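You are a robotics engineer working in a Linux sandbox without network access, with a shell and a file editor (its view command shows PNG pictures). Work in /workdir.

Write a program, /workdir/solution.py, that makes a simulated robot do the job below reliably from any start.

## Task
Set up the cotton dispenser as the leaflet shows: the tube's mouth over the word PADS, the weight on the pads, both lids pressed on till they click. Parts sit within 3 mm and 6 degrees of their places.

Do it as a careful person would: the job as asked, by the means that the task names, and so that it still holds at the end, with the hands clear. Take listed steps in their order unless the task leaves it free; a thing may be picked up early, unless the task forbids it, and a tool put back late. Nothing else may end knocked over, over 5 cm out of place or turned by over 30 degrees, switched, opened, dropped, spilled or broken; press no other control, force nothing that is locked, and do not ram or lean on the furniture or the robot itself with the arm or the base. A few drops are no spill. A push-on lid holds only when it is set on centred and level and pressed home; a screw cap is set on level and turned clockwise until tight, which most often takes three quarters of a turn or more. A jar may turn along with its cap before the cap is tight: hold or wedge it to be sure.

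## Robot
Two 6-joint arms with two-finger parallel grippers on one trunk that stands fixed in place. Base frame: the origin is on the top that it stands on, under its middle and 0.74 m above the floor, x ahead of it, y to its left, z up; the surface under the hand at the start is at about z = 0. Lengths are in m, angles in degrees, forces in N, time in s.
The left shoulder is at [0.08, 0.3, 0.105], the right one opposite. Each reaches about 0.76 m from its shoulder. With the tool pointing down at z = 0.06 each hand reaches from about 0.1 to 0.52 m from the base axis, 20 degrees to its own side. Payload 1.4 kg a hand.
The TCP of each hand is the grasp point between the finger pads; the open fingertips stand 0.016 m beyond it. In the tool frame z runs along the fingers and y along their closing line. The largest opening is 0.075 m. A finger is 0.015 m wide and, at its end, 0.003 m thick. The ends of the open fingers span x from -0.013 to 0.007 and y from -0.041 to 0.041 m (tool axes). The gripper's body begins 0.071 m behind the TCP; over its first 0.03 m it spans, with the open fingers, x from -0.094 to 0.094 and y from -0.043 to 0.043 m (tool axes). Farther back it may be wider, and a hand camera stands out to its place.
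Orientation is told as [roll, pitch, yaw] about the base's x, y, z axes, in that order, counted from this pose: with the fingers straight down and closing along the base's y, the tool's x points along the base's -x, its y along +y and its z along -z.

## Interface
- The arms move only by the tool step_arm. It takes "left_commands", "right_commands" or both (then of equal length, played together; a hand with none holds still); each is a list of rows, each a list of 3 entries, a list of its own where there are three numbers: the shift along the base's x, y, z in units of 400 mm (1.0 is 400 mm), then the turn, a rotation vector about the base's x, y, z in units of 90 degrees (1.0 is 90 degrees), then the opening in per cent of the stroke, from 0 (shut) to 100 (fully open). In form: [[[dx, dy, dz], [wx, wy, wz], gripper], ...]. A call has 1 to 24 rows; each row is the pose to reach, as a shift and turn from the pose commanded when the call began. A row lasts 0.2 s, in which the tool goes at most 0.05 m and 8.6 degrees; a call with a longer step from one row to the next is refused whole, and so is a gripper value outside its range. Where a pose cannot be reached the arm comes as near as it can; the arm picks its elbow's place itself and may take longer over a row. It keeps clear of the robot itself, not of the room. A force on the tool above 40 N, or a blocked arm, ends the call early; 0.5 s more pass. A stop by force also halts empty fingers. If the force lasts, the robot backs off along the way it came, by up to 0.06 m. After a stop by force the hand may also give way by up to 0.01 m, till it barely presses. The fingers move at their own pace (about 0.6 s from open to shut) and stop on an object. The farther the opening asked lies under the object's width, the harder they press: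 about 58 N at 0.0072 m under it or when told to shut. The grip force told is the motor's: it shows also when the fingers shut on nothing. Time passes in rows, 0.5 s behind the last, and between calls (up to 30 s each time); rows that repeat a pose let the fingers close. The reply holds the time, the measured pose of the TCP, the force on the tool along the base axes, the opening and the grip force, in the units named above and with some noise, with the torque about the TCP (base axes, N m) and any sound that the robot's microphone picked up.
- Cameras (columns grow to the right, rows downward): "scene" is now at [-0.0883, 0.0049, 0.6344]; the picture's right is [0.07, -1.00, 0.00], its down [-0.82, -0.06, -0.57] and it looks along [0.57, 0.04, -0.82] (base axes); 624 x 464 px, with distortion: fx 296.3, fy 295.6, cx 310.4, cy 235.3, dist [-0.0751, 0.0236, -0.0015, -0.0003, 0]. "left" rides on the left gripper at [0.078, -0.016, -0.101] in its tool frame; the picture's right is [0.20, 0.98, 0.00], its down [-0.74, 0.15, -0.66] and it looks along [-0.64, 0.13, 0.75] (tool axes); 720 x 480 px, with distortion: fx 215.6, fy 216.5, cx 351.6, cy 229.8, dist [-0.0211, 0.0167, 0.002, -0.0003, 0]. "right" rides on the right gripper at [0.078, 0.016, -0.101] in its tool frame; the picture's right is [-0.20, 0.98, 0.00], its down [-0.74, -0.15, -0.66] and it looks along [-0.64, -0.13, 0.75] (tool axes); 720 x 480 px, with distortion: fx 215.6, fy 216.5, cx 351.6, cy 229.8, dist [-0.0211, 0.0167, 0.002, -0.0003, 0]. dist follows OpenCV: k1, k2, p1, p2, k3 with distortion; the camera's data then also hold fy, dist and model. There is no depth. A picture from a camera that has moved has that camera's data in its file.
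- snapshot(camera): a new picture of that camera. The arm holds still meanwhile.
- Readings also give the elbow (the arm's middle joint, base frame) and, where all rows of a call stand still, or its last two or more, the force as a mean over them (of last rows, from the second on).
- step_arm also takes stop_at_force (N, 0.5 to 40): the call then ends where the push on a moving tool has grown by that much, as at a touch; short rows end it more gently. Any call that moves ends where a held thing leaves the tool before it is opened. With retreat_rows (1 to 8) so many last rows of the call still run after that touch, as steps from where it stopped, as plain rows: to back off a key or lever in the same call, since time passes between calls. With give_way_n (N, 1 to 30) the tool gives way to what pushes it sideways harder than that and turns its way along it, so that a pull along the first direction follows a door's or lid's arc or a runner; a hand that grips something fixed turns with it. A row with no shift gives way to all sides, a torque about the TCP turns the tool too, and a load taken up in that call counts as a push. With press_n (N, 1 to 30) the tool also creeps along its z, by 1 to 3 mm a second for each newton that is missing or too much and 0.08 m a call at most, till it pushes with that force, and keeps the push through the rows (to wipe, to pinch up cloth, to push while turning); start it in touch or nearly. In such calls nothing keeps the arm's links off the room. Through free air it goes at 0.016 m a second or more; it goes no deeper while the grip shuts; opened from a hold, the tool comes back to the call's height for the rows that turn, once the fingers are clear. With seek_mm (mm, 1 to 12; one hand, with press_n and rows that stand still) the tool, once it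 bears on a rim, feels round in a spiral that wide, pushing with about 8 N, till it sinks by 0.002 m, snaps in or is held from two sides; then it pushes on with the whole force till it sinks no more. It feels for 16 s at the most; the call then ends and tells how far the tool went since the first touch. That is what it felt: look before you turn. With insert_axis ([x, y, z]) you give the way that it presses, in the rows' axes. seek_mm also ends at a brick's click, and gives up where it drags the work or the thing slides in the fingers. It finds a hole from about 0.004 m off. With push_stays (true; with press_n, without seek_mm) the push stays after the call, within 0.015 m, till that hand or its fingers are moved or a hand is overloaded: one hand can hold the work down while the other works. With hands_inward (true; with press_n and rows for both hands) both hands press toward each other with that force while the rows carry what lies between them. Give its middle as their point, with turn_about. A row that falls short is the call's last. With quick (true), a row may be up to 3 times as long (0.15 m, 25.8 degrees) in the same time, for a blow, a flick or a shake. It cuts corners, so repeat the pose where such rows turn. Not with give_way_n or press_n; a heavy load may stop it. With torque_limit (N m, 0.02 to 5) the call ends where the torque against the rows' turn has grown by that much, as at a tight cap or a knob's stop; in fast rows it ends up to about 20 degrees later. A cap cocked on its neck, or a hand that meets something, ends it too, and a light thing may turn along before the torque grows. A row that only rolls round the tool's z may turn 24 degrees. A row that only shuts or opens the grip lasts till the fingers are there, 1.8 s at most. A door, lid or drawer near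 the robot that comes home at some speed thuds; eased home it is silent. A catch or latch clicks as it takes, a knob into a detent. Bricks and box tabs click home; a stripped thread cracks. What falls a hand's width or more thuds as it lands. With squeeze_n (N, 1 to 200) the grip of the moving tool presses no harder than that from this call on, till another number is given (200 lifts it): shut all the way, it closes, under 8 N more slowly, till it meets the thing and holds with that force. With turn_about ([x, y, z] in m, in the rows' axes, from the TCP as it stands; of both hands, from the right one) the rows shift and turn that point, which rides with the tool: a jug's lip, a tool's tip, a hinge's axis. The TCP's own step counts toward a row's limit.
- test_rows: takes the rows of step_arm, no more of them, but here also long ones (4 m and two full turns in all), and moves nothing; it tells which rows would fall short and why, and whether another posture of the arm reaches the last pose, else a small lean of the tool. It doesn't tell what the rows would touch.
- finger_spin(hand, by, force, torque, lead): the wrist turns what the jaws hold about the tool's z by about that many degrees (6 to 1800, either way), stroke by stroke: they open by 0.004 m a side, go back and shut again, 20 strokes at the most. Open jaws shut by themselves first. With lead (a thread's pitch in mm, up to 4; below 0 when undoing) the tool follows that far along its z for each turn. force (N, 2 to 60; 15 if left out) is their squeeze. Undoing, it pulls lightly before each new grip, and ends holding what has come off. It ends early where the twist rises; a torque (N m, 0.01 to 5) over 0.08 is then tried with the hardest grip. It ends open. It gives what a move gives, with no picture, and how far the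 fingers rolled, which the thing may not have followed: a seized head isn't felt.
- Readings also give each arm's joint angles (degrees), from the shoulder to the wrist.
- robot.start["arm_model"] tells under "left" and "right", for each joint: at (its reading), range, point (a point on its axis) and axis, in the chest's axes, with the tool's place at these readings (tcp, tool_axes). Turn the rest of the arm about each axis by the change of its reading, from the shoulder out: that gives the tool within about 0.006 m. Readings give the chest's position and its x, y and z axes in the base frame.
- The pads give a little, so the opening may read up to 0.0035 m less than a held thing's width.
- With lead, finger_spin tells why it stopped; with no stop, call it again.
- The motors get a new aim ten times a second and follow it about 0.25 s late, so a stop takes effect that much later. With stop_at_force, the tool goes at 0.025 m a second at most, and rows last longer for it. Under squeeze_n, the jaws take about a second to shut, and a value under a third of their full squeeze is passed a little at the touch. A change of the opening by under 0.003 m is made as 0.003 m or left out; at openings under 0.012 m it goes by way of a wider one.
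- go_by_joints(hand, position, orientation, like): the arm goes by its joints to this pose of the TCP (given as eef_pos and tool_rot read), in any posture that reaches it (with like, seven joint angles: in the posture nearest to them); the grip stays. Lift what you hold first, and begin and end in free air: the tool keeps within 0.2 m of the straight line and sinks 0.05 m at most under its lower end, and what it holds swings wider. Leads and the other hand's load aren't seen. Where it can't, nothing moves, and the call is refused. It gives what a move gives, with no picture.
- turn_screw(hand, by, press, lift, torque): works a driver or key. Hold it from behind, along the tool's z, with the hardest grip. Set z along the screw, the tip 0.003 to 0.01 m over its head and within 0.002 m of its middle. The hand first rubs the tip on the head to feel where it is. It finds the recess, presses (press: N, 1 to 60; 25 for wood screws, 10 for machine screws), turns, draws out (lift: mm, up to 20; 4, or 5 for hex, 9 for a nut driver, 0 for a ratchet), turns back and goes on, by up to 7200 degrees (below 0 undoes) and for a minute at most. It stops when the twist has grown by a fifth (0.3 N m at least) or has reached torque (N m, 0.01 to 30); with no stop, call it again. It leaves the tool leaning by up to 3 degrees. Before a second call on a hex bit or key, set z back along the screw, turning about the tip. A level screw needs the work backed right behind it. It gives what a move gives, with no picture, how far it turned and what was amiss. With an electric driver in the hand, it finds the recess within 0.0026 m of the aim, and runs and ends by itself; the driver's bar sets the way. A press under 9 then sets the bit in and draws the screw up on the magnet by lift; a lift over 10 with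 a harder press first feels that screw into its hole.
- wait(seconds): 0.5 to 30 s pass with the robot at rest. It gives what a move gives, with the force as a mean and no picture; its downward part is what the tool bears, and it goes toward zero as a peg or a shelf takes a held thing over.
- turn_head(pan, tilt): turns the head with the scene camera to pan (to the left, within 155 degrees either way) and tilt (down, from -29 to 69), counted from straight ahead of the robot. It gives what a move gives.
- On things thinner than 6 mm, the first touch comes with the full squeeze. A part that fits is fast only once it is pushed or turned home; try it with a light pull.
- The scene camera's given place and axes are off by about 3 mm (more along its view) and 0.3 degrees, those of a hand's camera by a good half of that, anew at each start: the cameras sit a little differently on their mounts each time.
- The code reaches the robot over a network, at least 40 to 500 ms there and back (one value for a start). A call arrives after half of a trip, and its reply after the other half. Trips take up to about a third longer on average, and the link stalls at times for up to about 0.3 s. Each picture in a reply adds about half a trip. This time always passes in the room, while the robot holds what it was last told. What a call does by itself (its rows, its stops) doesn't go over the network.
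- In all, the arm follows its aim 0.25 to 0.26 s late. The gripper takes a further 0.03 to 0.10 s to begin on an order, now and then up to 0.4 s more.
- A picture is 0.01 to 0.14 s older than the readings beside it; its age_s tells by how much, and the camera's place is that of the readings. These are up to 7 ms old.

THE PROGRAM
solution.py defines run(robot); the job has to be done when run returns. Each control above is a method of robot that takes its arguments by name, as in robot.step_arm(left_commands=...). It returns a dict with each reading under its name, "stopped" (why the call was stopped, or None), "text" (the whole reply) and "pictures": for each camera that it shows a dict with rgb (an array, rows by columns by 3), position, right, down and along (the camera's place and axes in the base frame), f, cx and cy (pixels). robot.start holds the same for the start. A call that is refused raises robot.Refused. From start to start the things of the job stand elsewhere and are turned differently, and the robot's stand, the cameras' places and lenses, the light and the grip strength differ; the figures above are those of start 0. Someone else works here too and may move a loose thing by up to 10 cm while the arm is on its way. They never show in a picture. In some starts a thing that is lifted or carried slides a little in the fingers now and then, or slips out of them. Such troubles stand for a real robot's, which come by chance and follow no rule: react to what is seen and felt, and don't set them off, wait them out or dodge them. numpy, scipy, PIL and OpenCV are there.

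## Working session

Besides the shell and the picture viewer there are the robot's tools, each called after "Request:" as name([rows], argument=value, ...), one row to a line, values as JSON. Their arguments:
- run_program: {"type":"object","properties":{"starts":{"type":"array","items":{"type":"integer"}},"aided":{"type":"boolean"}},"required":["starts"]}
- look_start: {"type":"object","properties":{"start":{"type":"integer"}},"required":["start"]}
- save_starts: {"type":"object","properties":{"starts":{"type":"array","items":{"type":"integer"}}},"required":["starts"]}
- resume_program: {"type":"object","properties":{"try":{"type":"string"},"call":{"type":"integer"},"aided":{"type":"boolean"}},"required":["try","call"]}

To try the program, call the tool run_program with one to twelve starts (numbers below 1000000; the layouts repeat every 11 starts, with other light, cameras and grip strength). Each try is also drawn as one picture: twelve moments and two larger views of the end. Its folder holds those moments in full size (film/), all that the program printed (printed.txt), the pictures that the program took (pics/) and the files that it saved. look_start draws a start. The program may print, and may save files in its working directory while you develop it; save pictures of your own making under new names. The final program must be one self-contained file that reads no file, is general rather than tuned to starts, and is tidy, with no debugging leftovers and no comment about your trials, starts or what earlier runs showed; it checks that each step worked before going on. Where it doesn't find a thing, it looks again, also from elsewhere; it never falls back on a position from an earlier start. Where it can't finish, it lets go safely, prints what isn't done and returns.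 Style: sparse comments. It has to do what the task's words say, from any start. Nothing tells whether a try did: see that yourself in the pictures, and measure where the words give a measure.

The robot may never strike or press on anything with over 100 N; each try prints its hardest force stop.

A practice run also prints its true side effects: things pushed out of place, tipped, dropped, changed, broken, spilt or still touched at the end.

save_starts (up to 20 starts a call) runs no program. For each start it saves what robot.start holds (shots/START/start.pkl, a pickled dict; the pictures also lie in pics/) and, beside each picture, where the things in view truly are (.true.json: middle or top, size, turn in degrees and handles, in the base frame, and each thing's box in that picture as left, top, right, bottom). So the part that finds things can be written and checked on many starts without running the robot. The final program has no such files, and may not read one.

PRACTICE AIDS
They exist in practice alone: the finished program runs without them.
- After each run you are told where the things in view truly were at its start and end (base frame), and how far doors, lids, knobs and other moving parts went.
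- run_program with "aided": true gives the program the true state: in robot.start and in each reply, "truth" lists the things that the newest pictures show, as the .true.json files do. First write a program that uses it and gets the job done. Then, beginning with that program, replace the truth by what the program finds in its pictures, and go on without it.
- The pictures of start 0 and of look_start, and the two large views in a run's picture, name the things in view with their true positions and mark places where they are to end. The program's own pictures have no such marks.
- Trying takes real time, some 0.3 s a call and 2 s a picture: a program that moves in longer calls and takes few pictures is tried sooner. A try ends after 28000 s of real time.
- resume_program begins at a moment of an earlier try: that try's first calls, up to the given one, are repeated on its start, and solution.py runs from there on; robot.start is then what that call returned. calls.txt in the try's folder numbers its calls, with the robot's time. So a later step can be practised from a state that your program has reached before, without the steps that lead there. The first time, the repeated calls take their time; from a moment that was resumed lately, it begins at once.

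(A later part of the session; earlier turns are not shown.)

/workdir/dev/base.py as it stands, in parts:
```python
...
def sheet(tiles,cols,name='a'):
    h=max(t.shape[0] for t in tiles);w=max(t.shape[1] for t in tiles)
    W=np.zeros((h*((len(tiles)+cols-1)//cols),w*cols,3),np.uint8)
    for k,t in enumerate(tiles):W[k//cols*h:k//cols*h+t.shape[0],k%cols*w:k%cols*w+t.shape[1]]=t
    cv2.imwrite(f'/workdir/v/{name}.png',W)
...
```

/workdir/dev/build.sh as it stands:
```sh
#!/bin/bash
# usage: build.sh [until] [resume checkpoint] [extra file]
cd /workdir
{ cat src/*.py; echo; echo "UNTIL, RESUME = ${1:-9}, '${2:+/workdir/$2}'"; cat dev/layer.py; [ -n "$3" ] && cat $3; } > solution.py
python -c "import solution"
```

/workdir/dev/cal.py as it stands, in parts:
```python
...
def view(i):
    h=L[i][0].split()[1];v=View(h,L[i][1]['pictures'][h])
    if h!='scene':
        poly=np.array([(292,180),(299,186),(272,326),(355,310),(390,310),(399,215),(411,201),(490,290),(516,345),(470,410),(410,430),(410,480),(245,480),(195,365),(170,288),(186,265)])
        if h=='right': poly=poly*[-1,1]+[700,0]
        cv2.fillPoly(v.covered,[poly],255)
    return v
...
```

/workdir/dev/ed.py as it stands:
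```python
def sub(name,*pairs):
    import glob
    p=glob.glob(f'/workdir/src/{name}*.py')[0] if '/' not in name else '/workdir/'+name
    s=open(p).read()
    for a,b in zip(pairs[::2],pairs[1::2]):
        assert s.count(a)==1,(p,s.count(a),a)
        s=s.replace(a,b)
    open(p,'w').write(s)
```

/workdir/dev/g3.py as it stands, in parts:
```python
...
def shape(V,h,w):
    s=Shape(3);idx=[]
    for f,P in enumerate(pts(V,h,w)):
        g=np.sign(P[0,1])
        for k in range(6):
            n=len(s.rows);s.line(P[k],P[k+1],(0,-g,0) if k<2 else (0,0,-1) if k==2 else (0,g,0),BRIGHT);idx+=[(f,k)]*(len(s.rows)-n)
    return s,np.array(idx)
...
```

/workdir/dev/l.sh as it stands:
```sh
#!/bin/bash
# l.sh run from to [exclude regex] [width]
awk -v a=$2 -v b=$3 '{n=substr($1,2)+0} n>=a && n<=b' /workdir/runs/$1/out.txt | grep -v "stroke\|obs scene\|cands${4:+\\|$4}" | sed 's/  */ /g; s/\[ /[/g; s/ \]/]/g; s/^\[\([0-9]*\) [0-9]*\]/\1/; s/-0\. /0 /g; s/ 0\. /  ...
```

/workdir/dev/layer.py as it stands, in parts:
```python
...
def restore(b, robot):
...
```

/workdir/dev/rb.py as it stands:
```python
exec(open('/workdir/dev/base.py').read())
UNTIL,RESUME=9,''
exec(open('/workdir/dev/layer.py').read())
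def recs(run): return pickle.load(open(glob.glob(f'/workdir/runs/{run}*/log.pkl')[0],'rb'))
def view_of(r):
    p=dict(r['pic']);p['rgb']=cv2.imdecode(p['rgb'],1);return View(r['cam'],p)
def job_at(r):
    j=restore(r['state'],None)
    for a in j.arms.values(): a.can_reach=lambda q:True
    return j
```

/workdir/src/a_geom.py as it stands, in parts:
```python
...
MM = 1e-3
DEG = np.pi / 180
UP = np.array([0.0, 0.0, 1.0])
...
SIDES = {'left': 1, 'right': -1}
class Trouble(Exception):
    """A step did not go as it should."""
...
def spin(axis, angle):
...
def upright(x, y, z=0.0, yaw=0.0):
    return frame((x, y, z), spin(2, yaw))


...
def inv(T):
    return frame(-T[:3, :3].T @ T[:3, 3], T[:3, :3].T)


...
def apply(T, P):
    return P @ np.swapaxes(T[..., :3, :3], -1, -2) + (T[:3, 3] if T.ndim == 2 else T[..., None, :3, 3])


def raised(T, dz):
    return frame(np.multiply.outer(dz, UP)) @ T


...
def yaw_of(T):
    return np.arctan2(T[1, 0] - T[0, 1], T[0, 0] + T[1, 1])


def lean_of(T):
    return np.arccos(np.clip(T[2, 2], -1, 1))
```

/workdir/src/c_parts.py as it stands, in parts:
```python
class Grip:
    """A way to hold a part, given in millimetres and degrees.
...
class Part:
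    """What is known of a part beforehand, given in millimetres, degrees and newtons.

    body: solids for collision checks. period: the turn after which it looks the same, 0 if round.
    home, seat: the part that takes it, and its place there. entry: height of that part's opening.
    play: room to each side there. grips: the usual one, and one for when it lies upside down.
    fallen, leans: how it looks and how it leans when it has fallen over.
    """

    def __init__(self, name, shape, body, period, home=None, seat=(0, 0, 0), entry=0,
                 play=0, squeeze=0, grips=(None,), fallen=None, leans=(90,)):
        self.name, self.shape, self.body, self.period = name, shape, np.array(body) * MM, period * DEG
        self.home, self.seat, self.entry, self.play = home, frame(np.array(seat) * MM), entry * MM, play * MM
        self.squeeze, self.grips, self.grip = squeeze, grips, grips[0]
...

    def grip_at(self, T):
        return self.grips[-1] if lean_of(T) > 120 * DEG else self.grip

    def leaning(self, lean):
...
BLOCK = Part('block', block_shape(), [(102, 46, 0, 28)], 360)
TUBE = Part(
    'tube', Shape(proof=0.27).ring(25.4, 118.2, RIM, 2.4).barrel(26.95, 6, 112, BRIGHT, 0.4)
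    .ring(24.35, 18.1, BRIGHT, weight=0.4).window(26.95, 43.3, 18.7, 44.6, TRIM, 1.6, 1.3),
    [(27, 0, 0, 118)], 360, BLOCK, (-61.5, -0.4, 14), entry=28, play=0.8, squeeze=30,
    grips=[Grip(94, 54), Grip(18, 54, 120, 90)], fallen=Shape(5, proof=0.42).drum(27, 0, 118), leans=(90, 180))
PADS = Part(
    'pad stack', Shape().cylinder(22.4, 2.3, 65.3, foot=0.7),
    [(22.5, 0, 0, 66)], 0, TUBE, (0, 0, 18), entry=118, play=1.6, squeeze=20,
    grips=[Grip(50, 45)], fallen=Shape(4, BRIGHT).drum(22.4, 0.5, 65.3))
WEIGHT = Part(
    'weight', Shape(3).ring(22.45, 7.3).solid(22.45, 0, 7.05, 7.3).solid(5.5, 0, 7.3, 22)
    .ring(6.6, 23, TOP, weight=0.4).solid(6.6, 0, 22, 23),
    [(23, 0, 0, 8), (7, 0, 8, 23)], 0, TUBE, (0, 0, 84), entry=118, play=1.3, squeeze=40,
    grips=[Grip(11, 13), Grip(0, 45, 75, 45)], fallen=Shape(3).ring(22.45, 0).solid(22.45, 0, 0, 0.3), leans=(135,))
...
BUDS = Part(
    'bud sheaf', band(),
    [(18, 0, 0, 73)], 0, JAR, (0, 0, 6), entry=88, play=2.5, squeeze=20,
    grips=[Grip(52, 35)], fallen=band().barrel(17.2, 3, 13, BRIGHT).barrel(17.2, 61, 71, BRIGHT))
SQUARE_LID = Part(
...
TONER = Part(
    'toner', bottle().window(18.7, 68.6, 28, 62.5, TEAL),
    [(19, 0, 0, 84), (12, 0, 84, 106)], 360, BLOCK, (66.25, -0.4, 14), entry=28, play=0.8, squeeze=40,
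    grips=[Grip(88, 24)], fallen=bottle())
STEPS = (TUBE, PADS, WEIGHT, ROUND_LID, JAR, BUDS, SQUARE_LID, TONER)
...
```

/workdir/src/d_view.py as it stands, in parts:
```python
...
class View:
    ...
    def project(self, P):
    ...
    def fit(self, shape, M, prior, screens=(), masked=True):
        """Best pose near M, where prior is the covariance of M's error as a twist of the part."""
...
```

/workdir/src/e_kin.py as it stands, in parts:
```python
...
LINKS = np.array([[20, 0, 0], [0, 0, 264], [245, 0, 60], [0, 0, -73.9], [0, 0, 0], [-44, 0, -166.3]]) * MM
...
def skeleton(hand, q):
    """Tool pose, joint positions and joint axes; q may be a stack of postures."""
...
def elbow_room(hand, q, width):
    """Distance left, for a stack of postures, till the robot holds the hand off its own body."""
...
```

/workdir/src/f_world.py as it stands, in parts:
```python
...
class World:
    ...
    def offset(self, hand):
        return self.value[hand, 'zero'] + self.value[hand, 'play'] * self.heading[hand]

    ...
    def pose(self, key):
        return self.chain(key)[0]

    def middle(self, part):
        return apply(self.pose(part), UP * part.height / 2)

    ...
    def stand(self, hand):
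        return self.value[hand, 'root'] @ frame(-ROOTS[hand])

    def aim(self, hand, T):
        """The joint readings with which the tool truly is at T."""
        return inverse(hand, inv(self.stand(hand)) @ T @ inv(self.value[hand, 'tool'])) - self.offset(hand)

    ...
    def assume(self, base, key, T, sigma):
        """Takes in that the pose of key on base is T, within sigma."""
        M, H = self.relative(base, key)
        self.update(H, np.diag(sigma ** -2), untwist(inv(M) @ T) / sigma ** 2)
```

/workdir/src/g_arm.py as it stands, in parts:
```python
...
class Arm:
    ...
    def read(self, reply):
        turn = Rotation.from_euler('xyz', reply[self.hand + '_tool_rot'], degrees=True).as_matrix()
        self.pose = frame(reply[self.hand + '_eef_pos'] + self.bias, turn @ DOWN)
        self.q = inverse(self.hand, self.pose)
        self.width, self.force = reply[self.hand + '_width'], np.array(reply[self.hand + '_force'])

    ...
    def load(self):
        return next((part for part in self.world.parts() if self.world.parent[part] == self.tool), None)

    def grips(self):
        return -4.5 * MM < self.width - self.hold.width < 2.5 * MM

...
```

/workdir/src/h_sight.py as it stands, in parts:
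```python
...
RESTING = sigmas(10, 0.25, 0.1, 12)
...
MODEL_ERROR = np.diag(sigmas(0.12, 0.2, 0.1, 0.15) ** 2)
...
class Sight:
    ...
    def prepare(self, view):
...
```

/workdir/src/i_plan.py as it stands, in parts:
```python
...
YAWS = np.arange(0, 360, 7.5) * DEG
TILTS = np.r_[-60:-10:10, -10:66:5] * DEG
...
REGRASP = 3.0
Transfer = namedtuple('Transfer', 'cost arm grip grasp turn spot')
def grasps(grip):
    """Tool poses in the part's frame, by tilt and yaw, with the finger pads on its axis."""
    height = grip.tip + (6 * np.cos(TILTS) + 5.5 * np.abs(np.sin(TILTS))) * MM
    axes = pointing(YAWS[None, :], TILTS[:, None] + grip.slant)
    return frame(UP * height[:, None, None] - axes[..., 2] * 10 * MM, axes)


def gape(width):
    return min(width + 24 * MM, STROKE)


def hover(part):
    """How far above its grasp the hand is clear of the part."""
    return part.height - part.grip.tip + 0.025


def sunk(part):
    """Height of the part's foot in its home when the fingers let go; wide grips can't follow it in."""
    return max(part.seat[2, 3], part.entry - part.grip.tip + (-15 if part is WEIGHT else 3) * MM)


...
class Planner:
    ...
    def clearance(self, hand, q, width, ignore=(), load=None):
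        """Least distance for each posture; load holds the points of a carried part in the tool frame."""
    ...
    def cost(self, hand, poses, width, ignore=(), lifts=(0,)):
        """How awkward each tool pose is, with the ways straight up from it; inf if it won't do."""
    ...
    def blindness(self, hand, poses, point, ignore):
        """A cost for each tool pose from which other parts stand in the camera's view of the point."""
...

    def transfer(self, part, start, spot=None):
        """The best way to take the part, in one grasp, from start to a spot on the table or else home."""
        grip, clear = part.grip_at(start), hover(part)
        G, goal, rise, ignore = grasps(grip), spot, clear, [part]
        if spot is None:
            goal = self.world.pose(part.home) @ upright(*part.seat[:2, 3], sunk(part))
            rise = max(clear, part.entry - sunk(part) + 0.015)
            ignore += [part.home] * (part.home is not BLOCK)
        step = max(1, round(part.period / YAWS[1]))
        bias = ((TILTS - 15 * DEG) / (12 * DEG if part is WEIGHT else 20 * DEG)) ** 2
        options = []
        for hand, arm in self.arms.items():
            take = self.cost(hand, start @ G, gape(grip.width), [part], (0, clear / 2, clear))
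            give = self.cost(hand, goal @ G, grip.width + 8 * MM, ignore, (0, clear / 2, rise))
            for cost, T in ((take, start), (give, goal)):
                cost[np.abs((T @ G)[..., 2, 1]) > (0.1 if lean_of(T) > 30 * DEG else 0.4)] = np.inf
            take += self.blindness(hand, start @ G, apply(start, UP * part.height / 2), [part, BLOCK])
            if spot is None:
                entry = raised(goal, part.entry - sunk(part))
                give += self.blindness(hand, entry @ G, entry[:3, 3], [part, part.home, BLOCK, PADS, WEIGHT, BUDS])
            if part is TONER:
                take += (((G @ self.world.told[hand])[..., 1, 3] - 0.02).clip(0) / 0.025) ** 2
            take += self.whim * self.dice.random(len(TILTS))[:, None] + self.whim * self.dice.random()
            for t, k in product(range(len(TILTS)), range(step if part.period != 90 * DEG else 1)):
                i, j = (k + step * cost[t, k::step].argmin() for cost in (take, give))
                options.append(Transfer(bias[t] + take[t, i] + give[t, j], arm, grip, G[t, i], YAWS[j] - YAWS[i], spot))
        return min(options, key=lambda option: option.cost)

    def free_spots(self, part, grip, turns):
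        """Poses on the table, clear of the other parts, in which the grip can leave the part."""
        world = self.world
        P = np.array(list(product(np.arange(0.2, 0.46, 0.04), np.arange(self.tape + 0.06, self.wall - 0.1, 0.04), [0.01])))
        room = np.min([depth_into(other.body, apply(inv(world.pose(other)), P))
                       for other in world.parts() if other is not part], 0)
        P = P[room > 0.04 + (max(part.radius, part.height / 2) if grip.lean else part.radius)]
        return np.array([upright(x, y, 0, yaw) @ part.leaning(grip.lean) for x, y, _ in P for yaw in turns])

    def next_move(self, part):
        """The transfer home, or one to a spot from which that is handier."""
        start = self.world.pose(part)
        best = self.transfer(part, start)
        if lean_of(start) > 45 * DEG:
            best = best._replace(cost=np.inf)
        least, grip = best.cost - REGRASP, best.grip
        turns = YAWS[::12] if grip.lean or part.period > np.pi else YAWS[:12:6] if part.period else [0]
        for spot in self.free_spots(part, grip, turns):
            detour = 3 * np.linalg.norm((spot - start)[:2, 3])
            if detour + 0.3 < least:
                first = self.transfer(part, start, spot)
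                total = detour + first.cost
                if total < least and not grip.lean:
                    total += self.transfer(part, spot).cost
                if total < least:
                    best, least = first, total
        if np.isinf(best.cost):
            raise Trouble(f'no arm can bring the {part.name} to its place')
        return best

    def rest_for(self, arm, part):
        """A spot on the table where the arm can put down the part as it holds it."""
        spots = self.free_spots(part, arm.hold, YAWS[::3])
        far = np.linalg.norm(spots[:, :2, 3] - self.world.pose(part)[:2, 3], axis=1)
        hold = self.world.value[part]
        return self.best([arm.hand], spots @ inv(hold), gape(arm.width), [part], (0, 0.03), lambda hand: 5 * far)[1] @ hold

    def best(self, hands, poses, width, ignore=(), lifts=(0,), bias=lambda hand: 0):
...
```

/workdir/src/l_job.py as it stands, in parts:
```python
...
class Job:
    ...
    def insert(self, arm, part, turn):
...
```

```bash
cd /workdir; cat dev/base.py | head -60; python - <<'E'
exec(open('dev/rb.py').read())
for run in ('022_start37','022_start32','020_start21'):
    R=pickle.load(open(f'runs/{run}/log.pkl','rb'))
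    print(run,[(r['n']) for r in R if r['kind']=='pic' and r['cam']=='scene'])
E
```

```text
import pickle,sys,time,glob,json
for f in sorted(glob.glob('/workdir/src/*.py')): exec(compile(open(f).read(),f,'exec'))
np.set_printoptions(precision=2,suppress=True,linewidth=170)
TN={'dispenser block':BLOCK,'pad tube':TUBE,'cotton pad stack':PADS,'steel weight':WEIGHT,'round bamboo lid':ROUND_LID,'square bud jar':JAR,'cotton bud sheaf':BUDS,'square bamboo lid':SQUARE_LID,'toner bottle':TONER,'dispenser leaflet':LEAFLETS[0]}
def shot_truth(s):
    T={}
    for c in ('scene','left','right'):
        for t in json.load(open(f'/workdir/shots/{s}/pics/000_{c}.true.json'))['things']:
            if t['name'] in TN: T[TN[t['name']]]=upright(*t['centre'][:2],0,t['yaw']*DEG)
    return T
def sheet(tiles,cols,name='a'):
    h=max(t.shape[0] for t in tiles);w=max(t.shape[1] for t in tiles)
    W=np.zeros((h*((len(tiles)+cols-1)//cols),w*cols,3),np.uint8)
    for k,t in enumerate(tiles):W[k//cols*h:k//cols*h+t.shape[0],k%cols*w:k%cols*w+t.shape[1]]=t
    cv2.imwrite(f'/workdir/v/{name}.png',W)
def draw(v,items,s=3,crop=True,size=None,r=9):
    im=np.clip(v.rgb[...,::-1]*110/v.level,0,255).astype(np.uint8)
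    im[v.covered>0,2]=im[v.covered>0,2]//2+50
    A=np.vstack([v.project(apply(M,v.outline(sh,M,masked=False)[:,:3])) for sh,M in items]+[np.zeros((0,2))])
    if crop and len(A): lo=np.maximum(A.min(0)-12,0).astype(int);hi=np.minimum(A.max(0)+12,v.size).astype(int)
    else: lo=v.size*0;hi=v.size
    if size: s=size/(hi-lo).max()
    im=cv2.resize(im[lo[1]:hi[1],lo[0]:hi[0]],None,fx=s,fy=s,interpolation=cv2.INTER_CUBIC)
    for u in A[:len(A)*(r>0)]: cv2.circle(im,tuple(np.round(((u-lo+.5)*s-.5)*8).astype(int)),r,(0,255,255),-1,cv2.LINE_AA,3)
    return im
def scatter(x,y,bad,s=None,size=520):
    im=np.full((size,size,3),255,np.uint8);lo=np.array([x.min(),y.min()]);hi=np.array([x.max(),y.max()])
    for i in range(len(x)):
        u=(np.array([x[i],y[i]])-lo)/(hi-lo)*(size-60)+40
        cv2.circle(im,(int(u[0]),size-int(u[1])),int(3 if s is None else s[i]),(0,0,255) if bad[i] else (0,160,0),-1)
    for t in np.linspace(0,1,6):
        v=lo+(hi-lo)*t;k=int(t*(size-60)+40)
        cv2.putText(im,'%.3g'%v[0],(k-15,size-10),0,.35,0);cv2.putText(im,'%.3g'%v[1],(0,size-k),0,.35,0)
    return im
022_start37 [3, 27, 48]
022_start32 [3, 22, 39, 60, 64]
020_start21 [3, 36, 61, 91, 139, 192, 222, 234, 258, 288, 344]
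```

```bash
cd /workdir; cat > dev/o4.py <<'E'
exec(open('dev/rb.py').read())
tiles=[];C={}
for a in sys.argv[2:]:
    run,n,*k=a.split(':');n=int(n);run=run.replace('_','_start');R=C[run]=C.get(run) or pickle.load(open(f'runs/{run}/log.pkl','rb'))
    r=next(r for r in R if r['kind']=='pic' and r['n']==n);j=job_at(r);v=j.sight.prepare(view_of(r))
    back=inv(j.world.pose(v.name))
    im=np.clip(v.rgb[...,::-1]*110/v.level,0,255).astype(np.uint8).copy()
    cs,_=cv2.findContours(v.covered,cv2.RETR_LIST,cv2.CHAIN_APPROX_NONE);cv2.drawContours(im,cs,-1,(0,0,255),1)
    for h,arm in j.arms.items():
        T,J,_=skeleton(h,arm.q+j.world.offset(h));u=v.project(apply(back@j.world.stand(h),J))
        cv2.polylines(im,[u.round().astype(np.int32)],False,(0,255,0),1)
    cv2.putText(im,a+' '+v.name,(3,14),0,.5,(0,255,0));tiles.append(im)
sheet(tiles,int(sys.argv[1]))
E
python dev/o4.py 2 022_37:48 020_21:91 020_21:222 020_21:288
```

```text
(no output)
```

View /workdir/v/a.png

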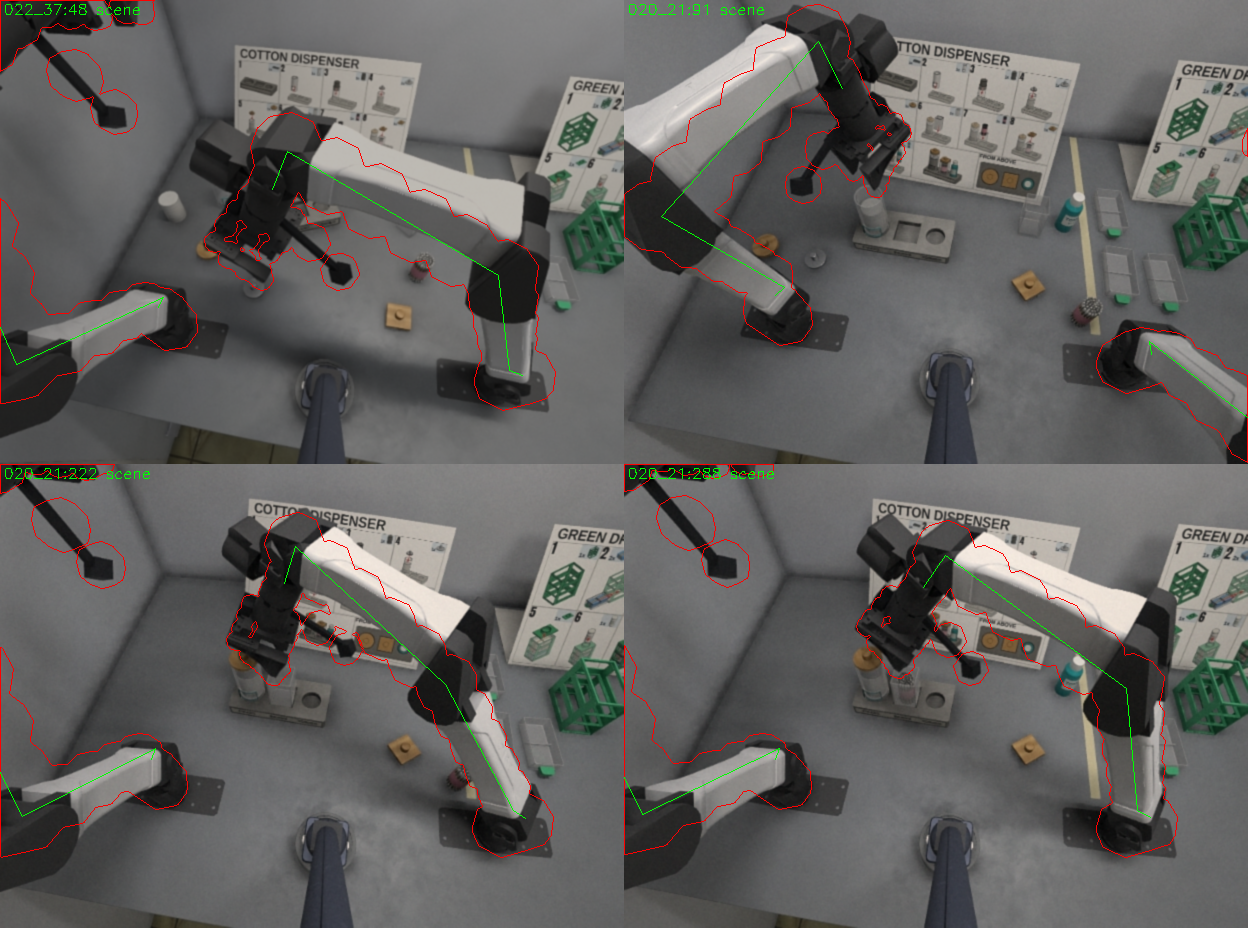

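```bash
cd /workdir; python - <<'E'
import sys; sys.path.insert(0,'dev')
from ed import sub
sub('e_','''    T, joints, _ = skeleton(hand, q)
    links = [joints[:, [i]] * (1 - t) + joints[:, [i + 1]] * t for i in (2, 1) for t in np.linspace(1, 0.2, 5)]
    centres = np.concatenate([apply(T, np.vstack([P for P, _ in groups]) * MM)] + links, 1)
''','''    T, joints, axes = skeleton(hand, q)
    _, shoulder, elbow, wrist, hinge, _ = joints.swapaxes(0, 1)
    knuckle = elbow + spin(2, q[:, 0]) @ spin(1, q[:, 1] + q[:, 2]) @ (UP * LINKS[2])
    links = [hinge + 0.065 * axes[:, 4], *np.linspace(wrist, knuckle, 6), *np.linspace(elbow, shoulder, 5, False)]
    centres = np.concatenate([apply(T, np.vstack([P for P, _ in groups]) * MM), np.stack(links, 1)], 1)
''')
sub('h_','around * max(0.8 * radius, 0.012)','around * max(0.95 * radius, 0.014)')
E
python dev/o4.py 2 022_37:48 020_21:91 020_21:222 022_32:22
```

```text
(no output)
```

View /workdir/v/a.png

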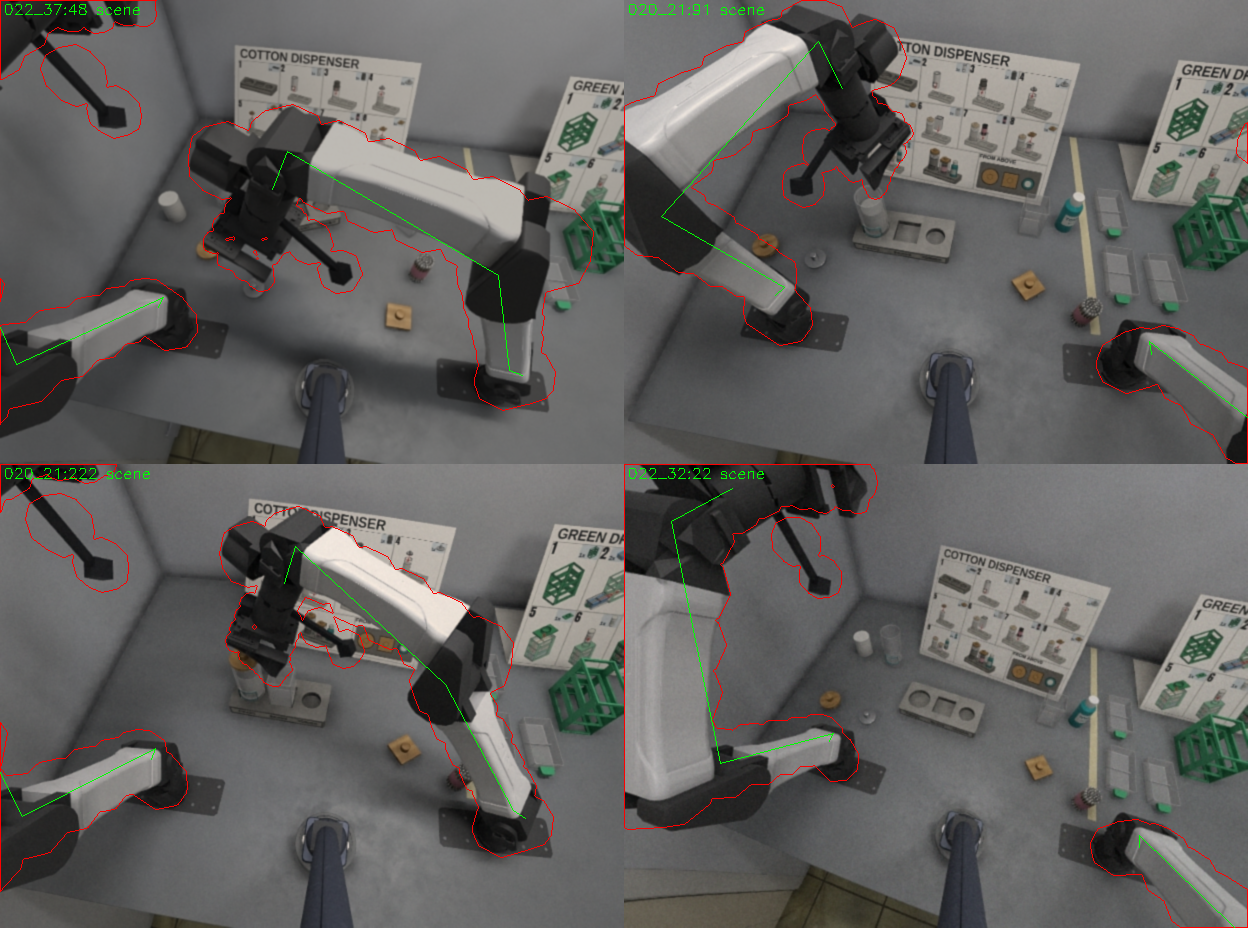

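```bash
cd /workdir; python - <<'E'
import sys; sys.path.insert(0,'dev')
from ed import sub
sub('h_','''        prior = H @ world.cov @ H.T + 4 * MODEL_ERROR
''','''        prior, proof = H @ world.cov @ H.T + 4 * MODEL_ERROR, shape.proof * (0.8 if view.name == 'scene' else 1)
''','''            if loose and loose.quality > shape.proof and (
                    not fit or loose.quality > fit.quality + 0.04 or fit.strain > 14):''',
'''            if loose and loose.quality > proof and (not fit or loose.quality > fit.quality + 0.04 or fit.strain > 14):''',
'fit.quality < 0.7 * shape.proof or','fit.quality < 0.7 * proof or','''        if fit.quality < shape.proof:
''','''        if fit.quality < proof:
''')
sub('k_','''        hints = [self.world.middle(other) for other in group if other in self.world.value] or [(0.3, 0, 0)]
        near = self.lost.get(part, np.mean(hints, 0))[:2]
''','''        hints = [self.world.middle(other) for other in group if other in self.world.value] or [(0.35, 0, 0)]
        near = self.lost.get(part, np.mean(hints, 0))[:2] - (0.05, 0)  # a hand's camera looks ahead
''')
E
{ cat dev/x2.py; echo "X.share = 0.33; D.most = 12"; } > /tmp/x.py; dev/build.sh 9 "" /tmp/x.py
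```

```text
(no output)
```

Request:
run_program(starts=[31], aided=true)

```text
start 31: the program ran to its end; ended at 380 s after 87 calls; force stops 0; side effects: none; picture: runs/023_start31/film.png
truly, at the start (base frame, m): dispenser block middle [0.39, 0.106, 0.014], turned -81.0 degrees; pad tube middle [0.459, 0.312, 0.059], turned -52.0 degrees; cotton pad stack middle [0.269, 0.415, 0.033], turned -114.0 degrees; steel weight middle [0.206, 0.197, 0.012], turned -128.0 degrees; square bud jar middle [0.424, -0.131, 0.044], turned -115.0 degrees; cotton bud sheaf middle [0.198, -0.226, 0.037], turned -75.0 degrees; toner bottle middle [0.448, -0.254, 0.053], turned -84.0 degrees; round bamboo lid middle [0.162, 0.31, 0.014], turned -76.0 degrees; square bamboo lid middle [0.255, -0.121, 0.014], turned -101.0 degrees; wipe drawer middle [0.445, -0.372, 0.015], turned -89.0 degrees; wipe drawer middle [0.29, -0.37, 0.015], turned -92.0 degrees; wipe drawer middle [0.285, -0.46, 0.015], turned -88.0 degrees; green unit frame middle [0.388, -0.555, 0.059], turned -90.0 degrees; dispenser leaflet middle [0.594, 0.025, 0.133], turned -88.0 degrees; drawer unit leaflet middle [0.599, -0.645, 0.133], turned -90.0 degrees
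truly, at the end (base frame, m): dispenser block middle [0.39, 0.106, 0.014], turned -81.0 degrees; pad tube middle [0.405, 0.339, 0.027], turned 52.0 degrees; cotton pad stack middle [0.269, 0.415, 0.033], turned -114.0 degrees; steel weight middle [0.206, 0.197, 0.012], turned -128.0 degrees; square bud jar middle [0.424, -0.131, 0.044], turned -115.0 degrees; cotton bud sheaf middle [0.198, -0.226, 0.037], turned -75.0 degrees; toner bottle middle [0.448, -0.254, 0.053], turned -84.0 degrees; round bamboo lid middle [0.162, 0.31, 0.014], turned -76.0 degrees; square bamboo lid middle [0.255, -0.121, 0.014], turned -101.0 degrees
Setback: practice drop.
Setback: no arm can bring the tube to its place.
Setback: no arm can bring the tube to its place.
Setback: no arm can bring the tube to its place.
Setback: no arm can bring the tube to its place.
Setback: no arm can bring the tube to its place.
Setback: no arm can bring the tube to its place.
Setback: no arm can bring the tube to its place.
Setback: no arm can bring the tube to its place.
Setback: no arm can bring the tube to its place.
Setback: no arm can bring the tube to its place.
Setback: no arm can bring the tube to its place.
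Not done: tube, pad stack, weight, round lid, jar, bud sheaf, square lid, toner.
```

```bash
cd /workdir; dev/l.sh 023_start31 30 80 "" 170 | tail -50; ls runs/023_start31
```

```text
41 TROUBLE insert practice drop
41 TROUBLE step practice drop
41 == recover None real 119s
43 follow left to [-18. 17. -28. -8. 1. 1.] miss [0.03 -0.16 -0.29 -0.55 -0.04 -0.06] mm [2.6 -0.7 2.6] F [2.6 -0.2 3.7]
44 grip (0.075,) width 74.5 0.1
47 follow left to [0 -39. -8. -50. 0 -0.] miss [-0.36 -0.54 0.24 0.12 0.34 -0.36] mm [-3.1 -0.1 -0.1] F [-0.2 3.2 1.4]
47 == step tube real 128s
49 flip -45.1 -34.6
49 search scene tube True 32.1s err [-9.8 -0.7 0.5] 167.7
49 grip (0.075,) width 74.5 0.1
51 follow left to [5. 9. -7. -12. 1. 0.] miss [-0.22 -0.14 1.03 0.02 -0.03 0.1] mm [-3.6 -1.7 -3.7] F [-1.4 -1.5 -3.]
52 obs left block True q0.77 s1 n142 d [-0.8 0.6 -0.2 0 0 -0.2] err [-2.3 2.7 0.3] -0.0
52 obs left toner None d [0. 0 0. 0 0. 0.] err [0.8 1. 0.] -0.5
52 obs left bud sheaf None d [0. 0 0. 0 0. 0.] err [0.2 -1. -0.5] -0.0
52 obs left round lid None d [0. 0 0. 0 0. 0.] err [-4. 2.7 -0.1] 0.0
52 obs left square lid None d [0. 0 0. 0 0. 0.] err [-0.4 0 -0.3] 0.3
52 obs left pad stack True q0.87 s2 n56 q0.90 s1 n55 d [-0.2 -0.8 0.2 0 0.1 0.] err [-4.8 3.1 0.] -0.0
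52 obs left tube True q0.42 s11 n88 q0.54 s4 n88 d [6. 4.6 -2.4 0.6 0.9 0.1] err [-3.9 3.6 -0.7] 167.8
52 obs left jar None d [0. 0 0. 0 0. 0.] err [0.1 2. -0.] 2.0
52 obs left weight None d [0. 0 0. 0 0. 0.] err [-3.4 2.3 -0.4] 0.0
52 flip -16.9 -37.4
52 obs left tube True q0.55 s0 n88 d [0.2 0.1 -0.4 0 0.1 0.] err [-3.8 3.7 -0.9] -0.2
52 TROUBLE step no arm can bring the tube to its place
52 == recover None real 206s
54 follow left to [5. 7. -16. -7. 1. 0.] miss [-0.09 0.08 0.42 -0.2 -0.05 -0.03] mm [0 -0.6 -2.2] F [-1.4 0.8 -1.7]
57 follow left to [0. -38. -8. -50. -1. -0.] miss [0.37 -0.24 0.16 0.19 -0.78 -0.17] mm [-1.2 -0.7 -0.9] F [0.1 -2. 0.1]
57 == step tube real 225s
58 TROUBLE step no arm can bring the tube to its place
58 == recover None real 243s
60 == step tube real 256s
61 TROUBLE step no arm can bring the tube to its place
61 == recover None real 277s
63 == step tube real 290s
64 TROUBLE step no arm can bring the tube to its place
64 == recover None real 310s
66 == step tube real 323s
67 TROUBLE step no arm can bring the tube to its place
67 == recover None real 343s
69 == step tube real 357s
70 TROUBLE step no arm can bring the tube to its place
70 == recover None real 376s
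72 == step tube real 389s
73 TROUBLE step no arm can bring the tube to its place
73 == recover None real 410s
75 == step tube real 424s
76 TROUBLE step no arm can bring the tube to its place
76 == recover None real 443s
78 == step tube real 456s
79 TROUBLE step no arm can bring the tube to its place
79 == recover None real 474s
calls.txt
ck_27.pkl
ck_41.pkl
ck_47.pkl
ck_52.pkl
ck_57.pkl
ck_58.pkl
ck_60.pkl
ck_61.pkl
ck_63.pkl
ck_64.pkl
ck_66.pkl
ck_67.pkl
ck_69.pkl
ck_70.pkl
ck_72.pkl
ck_73.pkl
ck_75.pkl
ck_76.pkl
ck_78.pkl
ck_79.pkl
ck_81.pkl
ck_82.pkl
ck_84.pkl
ck_85.pkl
film
film.png
log.pkl
out.txt
pics
printed.txt
solution.py
```

View /workdir/runs/023_start31/film.png

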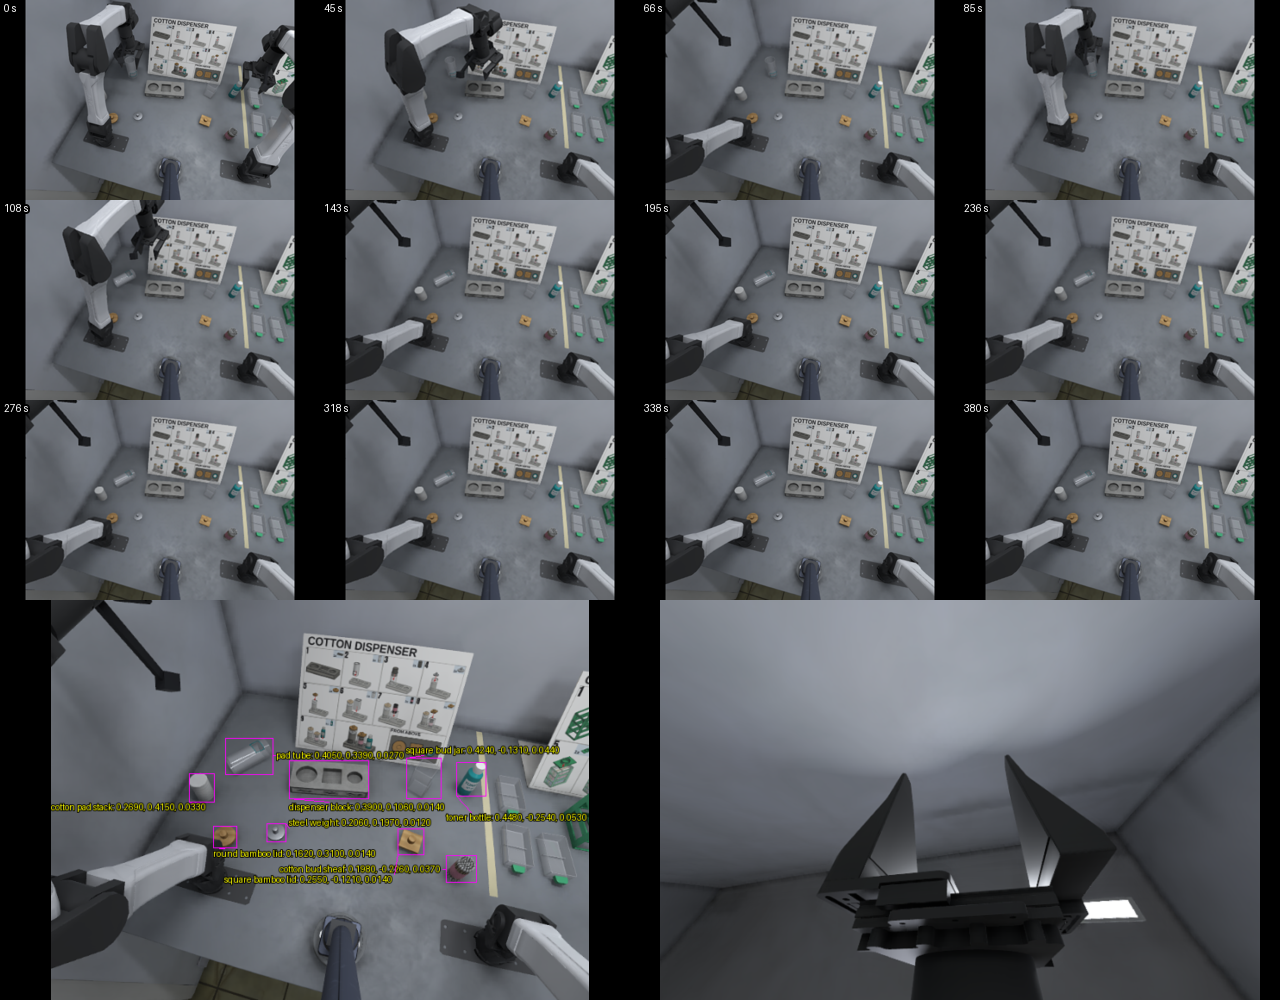

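```bash
cd /workdir; cat > /tmp/t.py <<'E'
exec(open('dev/rb.py').read())
j=restore(open('runs/023_start31/ck_57.pkl','rb').read(),None)
p=j.planner;part=TUBE;start=j.world.pose(part);print(start, lean_of(start)/DEG)
grip=part.grip_at(start);G=grasps(grip);clear=hover(part)
for hand in SIDES:
    take=p.cost(hand,start@G,gape(grip.width),[part],(0,clear/2,clear))
    lev=np.abs((start@G)[...,2,1])<0.1
    print(hand,np.where(lev,take,np.inf).min(1))
    for t in (-1,-2,-3,-4,-5,0,1):
        for k in np.where(lev[t])[0]:
            T=start@G[t,k]
            if T[2,2]<0 and hand=='left':
                q=j.world.aim(hand,T[None]);print(TILTS[t]/DEG,k,q/DEG,p.clearance(hand,q,gape(grip.width),[part]),elbow_room(hand,q,.075))
    for spot in p.free_spots(part,grip,[0])[::6]:
        print(spot[:2,3],p.cost(hand,spot@G,grip.width+.008,[part],(0,clear/2,clear)).min(1)[[0,1,-5,-4,-3,-2,-1]])
E
python /tmp/t.py
```

```text
[[ 0.62  0.   -0.79  0.45]
 [ 0.79 -0.    0.62  0.31]
 [-0.   -1.   -0.    0.03]
 [ 0.    0.    0.    1.  ]] 90.21200548632856
left [inf inf inf inf inf inf inf inf inf inf inf inf inf inf inf inf inf inf inf inf inf]
65.0 12 [[ 31.07   2.25  42.08 -54.31 -22.66 110.45]] [-0.02] [0.15]
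59.99999999999999 12 [[ 33.64   2.66  44.5  -57.91 -27.71 108.48]] [-0.03] [0.15]
55.0 12 [[ 36.06   3.62  46.7  -61.54 -32.82 106.67]] [-0.04] [0.15]
50.0 12 [[ 38.3    5.12  48.66 -65.24 -37.95 105.01]] [-0.05] [0.15]
45.0 12 [[ 40.31   7.14  50.37 -69.06 -43.1  103.56]] [-0.06] [0.15]
-59.99999999999999 36 [[ 19.     2.78  33.61 -54.28 -24.55 -55.55]] [-0.01] [0.15]
-50.0 36 [[ 24.31  -0.05  39.74 -61.23 -34.4  -58.13]] [-0.02] [0.14]
[ 0.2  -0.02] [2.5  2.27 0.   0.   0.   0.   0.  ]
[0.24 0.06] [2.25 2.09 0.   0.   0.   0.   0.  ]
[0.28 0.26] [2.17 1.81 0.09 0.32 0.41 0.53 0.66]
[ 0.36 -0.26] [ inf  inf  inf  inf 0.44 0.29 0.23]
[0.4  0.34] [2.55 2.26 0.   0.   0.   0.   0.  ]
right [inf inf inf inf inf inf inf inf inf inf inf inf inf inf inf inf inf inf inf inf inf]
[ 0.2  -0.02] [3.04 1.96 0.   0.   0.   0.   0.01]
[0.24 0.06] [2.73 2.4  0.   0.   0.   0.   0.  ]
[0.28 0.26] [ inf  inf 3.44 0.28 0.19 0.14 0.11]
[ 0.36 -0.26] [2.3  2.1  0.   0.05 0.21 0.24 0.27]
[0.4  0.34] [inf inf inf inf inf inf inf]
```

```bash
cd /workdir; python - <<'E'
import sys,re; sys.path.insert(0,'dev')
from ed import sub
s=open('src/i_plan.py').read()
a=s.index('    def transfer(self');b=s.index('    def free_spots')
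s=s[:a]+'''    def ease(self, part, grip, T, width, rise=0.0, ignore=()):
        """Cost of each grasp of the part at T, by hand, tilt and yaw."""
        poses, clear = T @ grasps(grip), hover(part)
        level = np.abs(poses[..., 2, 1]) < (0.1 if lean_of(T) > 30 * DEG else 0.4)
        costs = np.full((2, *level.shape), np.inf)
        for cost, hand in zip(costs, SIDES):
            cost[level] = self.cost(hand, poses[level], width, [part, *ignore], (0, clear / 2, max(clear, rise)))
        return costs

    def taking(self, part, grip, start):
        G, middle = grasps(grip), apply(start, UP * part.height / 2)
        costs = self.ease(part, grip, start, gape(grip.width))
        for cost, hand in zip(costs, SIDES):
            cost += ((TILTS[:, None] - 15 * DEG) / (12 * DEG if part is WEIGHT else 20 * DEG)) ** 2
            cost += self.blindness(hand, start @ G, middle, [part, BLOCK])
            cost += self.whim * (self.dice.random((len(TILTS), 1)) + self.dice.random())
            if part is TONER:  # its turn shows only in the label
                cost += (((G @ self.world.told[hand])[..., 1, 3] - 0.02).clip(0) / 0.025) ** 2
        return costs

    def homing(self, part):
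        entry, depth = self.world.pose(part.home) @ upright(*part.seat[:2, 3], part.entry), part.entry - sunk(part)
        costs = self.ease(part, part.grip, raised(entry, -depth), part.grip.width + 8 * MM, depth + 0.015,
                          [part.home] * (part.home is not BLOCK))
        ignore = [part, part.home, BLOCK, PADS, WEIGHT, BUDS]
        return costs + [self.blindness(hand, entry @ grasps(part.grip), entry[:3, 3], ignore) for hand in SIDES]

    def transfer(self, part, grip, take, give, spot=None):
        """The grasp that costs least at both ends, where the part's symmetry leaves its turn free."""
        step = 1 if grip.lean and part.period > np.pi else max(1, round(part.period / YAWS[1]))
        total = sum(cost.reshape(2, len(TILTS), -1, step).min(2) for cost in (take, give))
        total = total[..., :1] if part.period == 90 * DEG else total
        h, t, k = np.unravel_index(total.argmin(), total.shape)
        i, j = (k + step * cost[h, t, k::step].argmin() for cost in (take, give))
        return Transfer(total[h, t, k], self.arms[list(SIDES)[h]], grip, grasps(grip)[t, i], YAWS[j] - YAWS[i], spot)

'''+s[b:]
a=s.index('    def next_move(self');b=s.index('    def rest_for')
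s=s[:a]+'''    def next_move(self, part):
        """The transfer home, or one to a spot on the table from which that is handier."""
        start, home = self.world.pose(part), self.homing(part)

        def leaving(grip, spot):
            return self.ease(part, grip, spot, gape(grip.width))

        def onward(T):
            give = home if lean_of(T) < 50 * DEG else leaving(part.grip, upright(*T[:2, 3])) + REGRASP
            return self.transfer(part, part.grip, self.taking(part, part.grip, T), give)

        best = onward(start)
        least = best.cost - REGRASP if lean_of(start) < 45 * DEG else np.inf
        for grip in part.grips_at(start):
            take = self.taking(part, grip, start)
            turns = YAWS[::12] if grip.lean or part.period > np.pi else YAWS[:12:6] if part.period else [0]
            for spot in self.free_spots(part, grip, turns):
                total = 3 * np.linalg.norm((spot - start)[:2, 3])
                if total + take.min() + 0.3 < least:
                    first = self.transfer(part, grip, take, leaving(grip, spot), spot)
                    total += first.cost
                    if total + 0.3 < least and (total := total + onward(spot).cost) < least:
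                        best, least = first, total
        if np.isinf(least):
            raise Trouble(f'no arm can bring the {part.name} to its place')
        return best

'''+s[b:]
open('src/i_plan.py','w').write(s)
sub('c_','''    def grip_at(self, T):
        return self.grips[-1] if lean_of(T) > 120 * DEG else self.grip
''','''    def grips_at(self, T):
        return self.grips[1:] if lean_of(T) > 120 * DEG else self.grips if lean_of(T) > 45 * DEG else self.grips[:1]
''','grips: the usual one, and one for when it lies upside down.','grips: the usual one, and one to shift it when that won\'t do.',
'[Grip(50, 45)]','[Grip(50, 45), Grip(27, 45, 75, 90)]','[Grip(52, 35)]','[Grip(52, 35), Grip(30, 35, 75, 90)]','[Grip(88, 24)]','[Grip(88, 24), Grip(40, 37, 75, 90)]')
E
python --version
```

```text
Python 3.13.15
```

```bash
cd /workdir; python - <<'E'
import sys,re; sys.path.insert(0,'dev')
from ed import sub
sub('i_','''lean_of(T) < 50 * DEG else leaving(part.grip, upright(*T[:2, 3])) + REGRASP''','''lean_of(T) < 45 * DEG else leaving(part.grip, upright(*T[:2, 3])) + 3 * REGRASP''',
'onward(spot).cost','onward(righted(spot)).cost',
'''def depth_into(''','''def righted(T):
    """The pose in which a part comes to rest that is let go on the table at T."""
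    return upright(*T[:2, 3], 0, yaw_of(T)) if lean_of(T) < 60 * DEG else T


def depth_into(''')
sub('l_','''        if lean_of(spot) < 60 * DEG:
            world.assume(None, part, upright(*world.pose(part)[:2, 3], 0, yaw_of(world.pose(part))), RESTING)
''','''        if lean_of(spot) < 60 * DEG:
            world.assume(None, part, righted(world.pose(part)), RESTING)
''')
E
cat dev/fd.py; cat dev/p1.py
```

```text
# dataset of landed parts
exec(open('/workdir/dev/rb.py').read())
import re,os
def cases(prefix='021'):
    f=f'/workdir/dev/fd_{prefix}.pkl'
    if not os.path.exists(f):
        out=[]
        for run in sorted(glob.glob(f'/workdir/runs/{prefix}*')):
            R={r['n']:r for r in pickle.load(open(run+'/log.pkl','rb')) if r['kind']=='pic'}
            for l in open(run+'/out.txt'):
                n=int(l[1:].split()[0]) if l[0]=='[' else 0
                if '== pick' in l: pick=n+1
                if 'LANDED' in l:
                    t=eval(l[l.index('{'):]);out.append(dict(run=run[-2:],t=t,pics=[R[n]],before=R[max(k for k in R if k<pick and R[k]['cam']=='scene')]))
                elif 'VIEW' in l: out[-1]['pics'].append(R[n])
        pickle.dump(out,open(f,'wb'))
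    C=pickle.load(open(f,'rb'))
    for c in C: c['part']=TN[c['t']['name']]
    return C
def crop(v,j,c,size=250,half=0.085):
    P=apply(inv(j.world.pose(v.name)),np.array(c));u=v.project(P);h=half*v.focal[0]/P[2]
    s=size/2/h;A=np.array([[s,0,size/2-s*u[0]],[0,s,size/2-s*u[1]]])
    im=np.clip(v.rgb[...,::-1]*120/v.level,0,255).astype(np.uint8)
    return cv2.warpAffine(im,A,(size,size),flags=cv2.INTER_CUBIC),A
exec(open('dev/base.py').read())
class R: pass
def layout(s):
    r=R();r.start=S=pickle.load(open(f'shots/{s}/start.pkl','rb'));T=shot_truth(s)
    if s+11<20:T={**shot_truth(s+11),**T}
    w=World();arms={h:Arm(r,h,w) for h in SIDES};sg=Sight(r,w,arms);pl=Planner(w,arms)
    v=sg.prepare(View('scene',S['pictures']['scene']))
    pl.wall=sg.find_line(v,1,(.39,.9),-MIXES[BRIGHT],10);tape=sg.find_line(v,1,(-.6,0),MIXES[BAMBOO],6)
    for p in T: w.put(p,T[p] if p not in LEAFLETS else T[p]@frame((0,-.024,0))@LEAFLET_STANCE,sigmas(1,1,1,1))
    for a in arms.values(): a.q=np.array([0,-40,15,-60,0,0])*DEG;a.can_reach=lambda q:True
    return w,arms,pl,T,tape
if __name__=='__main__':
  for s in range(11):
    w,arms,pl,T,tape=layout(s);out=[];t0=time.time()
    for p in STEPS:
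        goal=w.pose(p.home)@p.seat
        if p in T:
            o=pl.next_move(p);h=o.arm.hand
            q=w.aim(h,np.array([T[p]@o.grasp,goal@upright(0,0,0,o.turn)@o.grasp]))
            out.append('%s %s%4.1f t%2d %3d r%3d'%(p.name[:3] if o.spot is None else p.name[:3].upper(),h[0],o.cost,round(np.arcsin(-o.grasp[2,0])/DEG),np.nan_to_num(q[0,5]/DEG),np.nan_to_num(elbow_room(h,q,gape(p))[0]/MM)))
        w.put(p,p.seat,sigmas(1,1,1,1),p.home)
    print(s,'%.2f %.2f'%(pl.wall,tape),'|'.join(out))
print(time.time()-t0)
```

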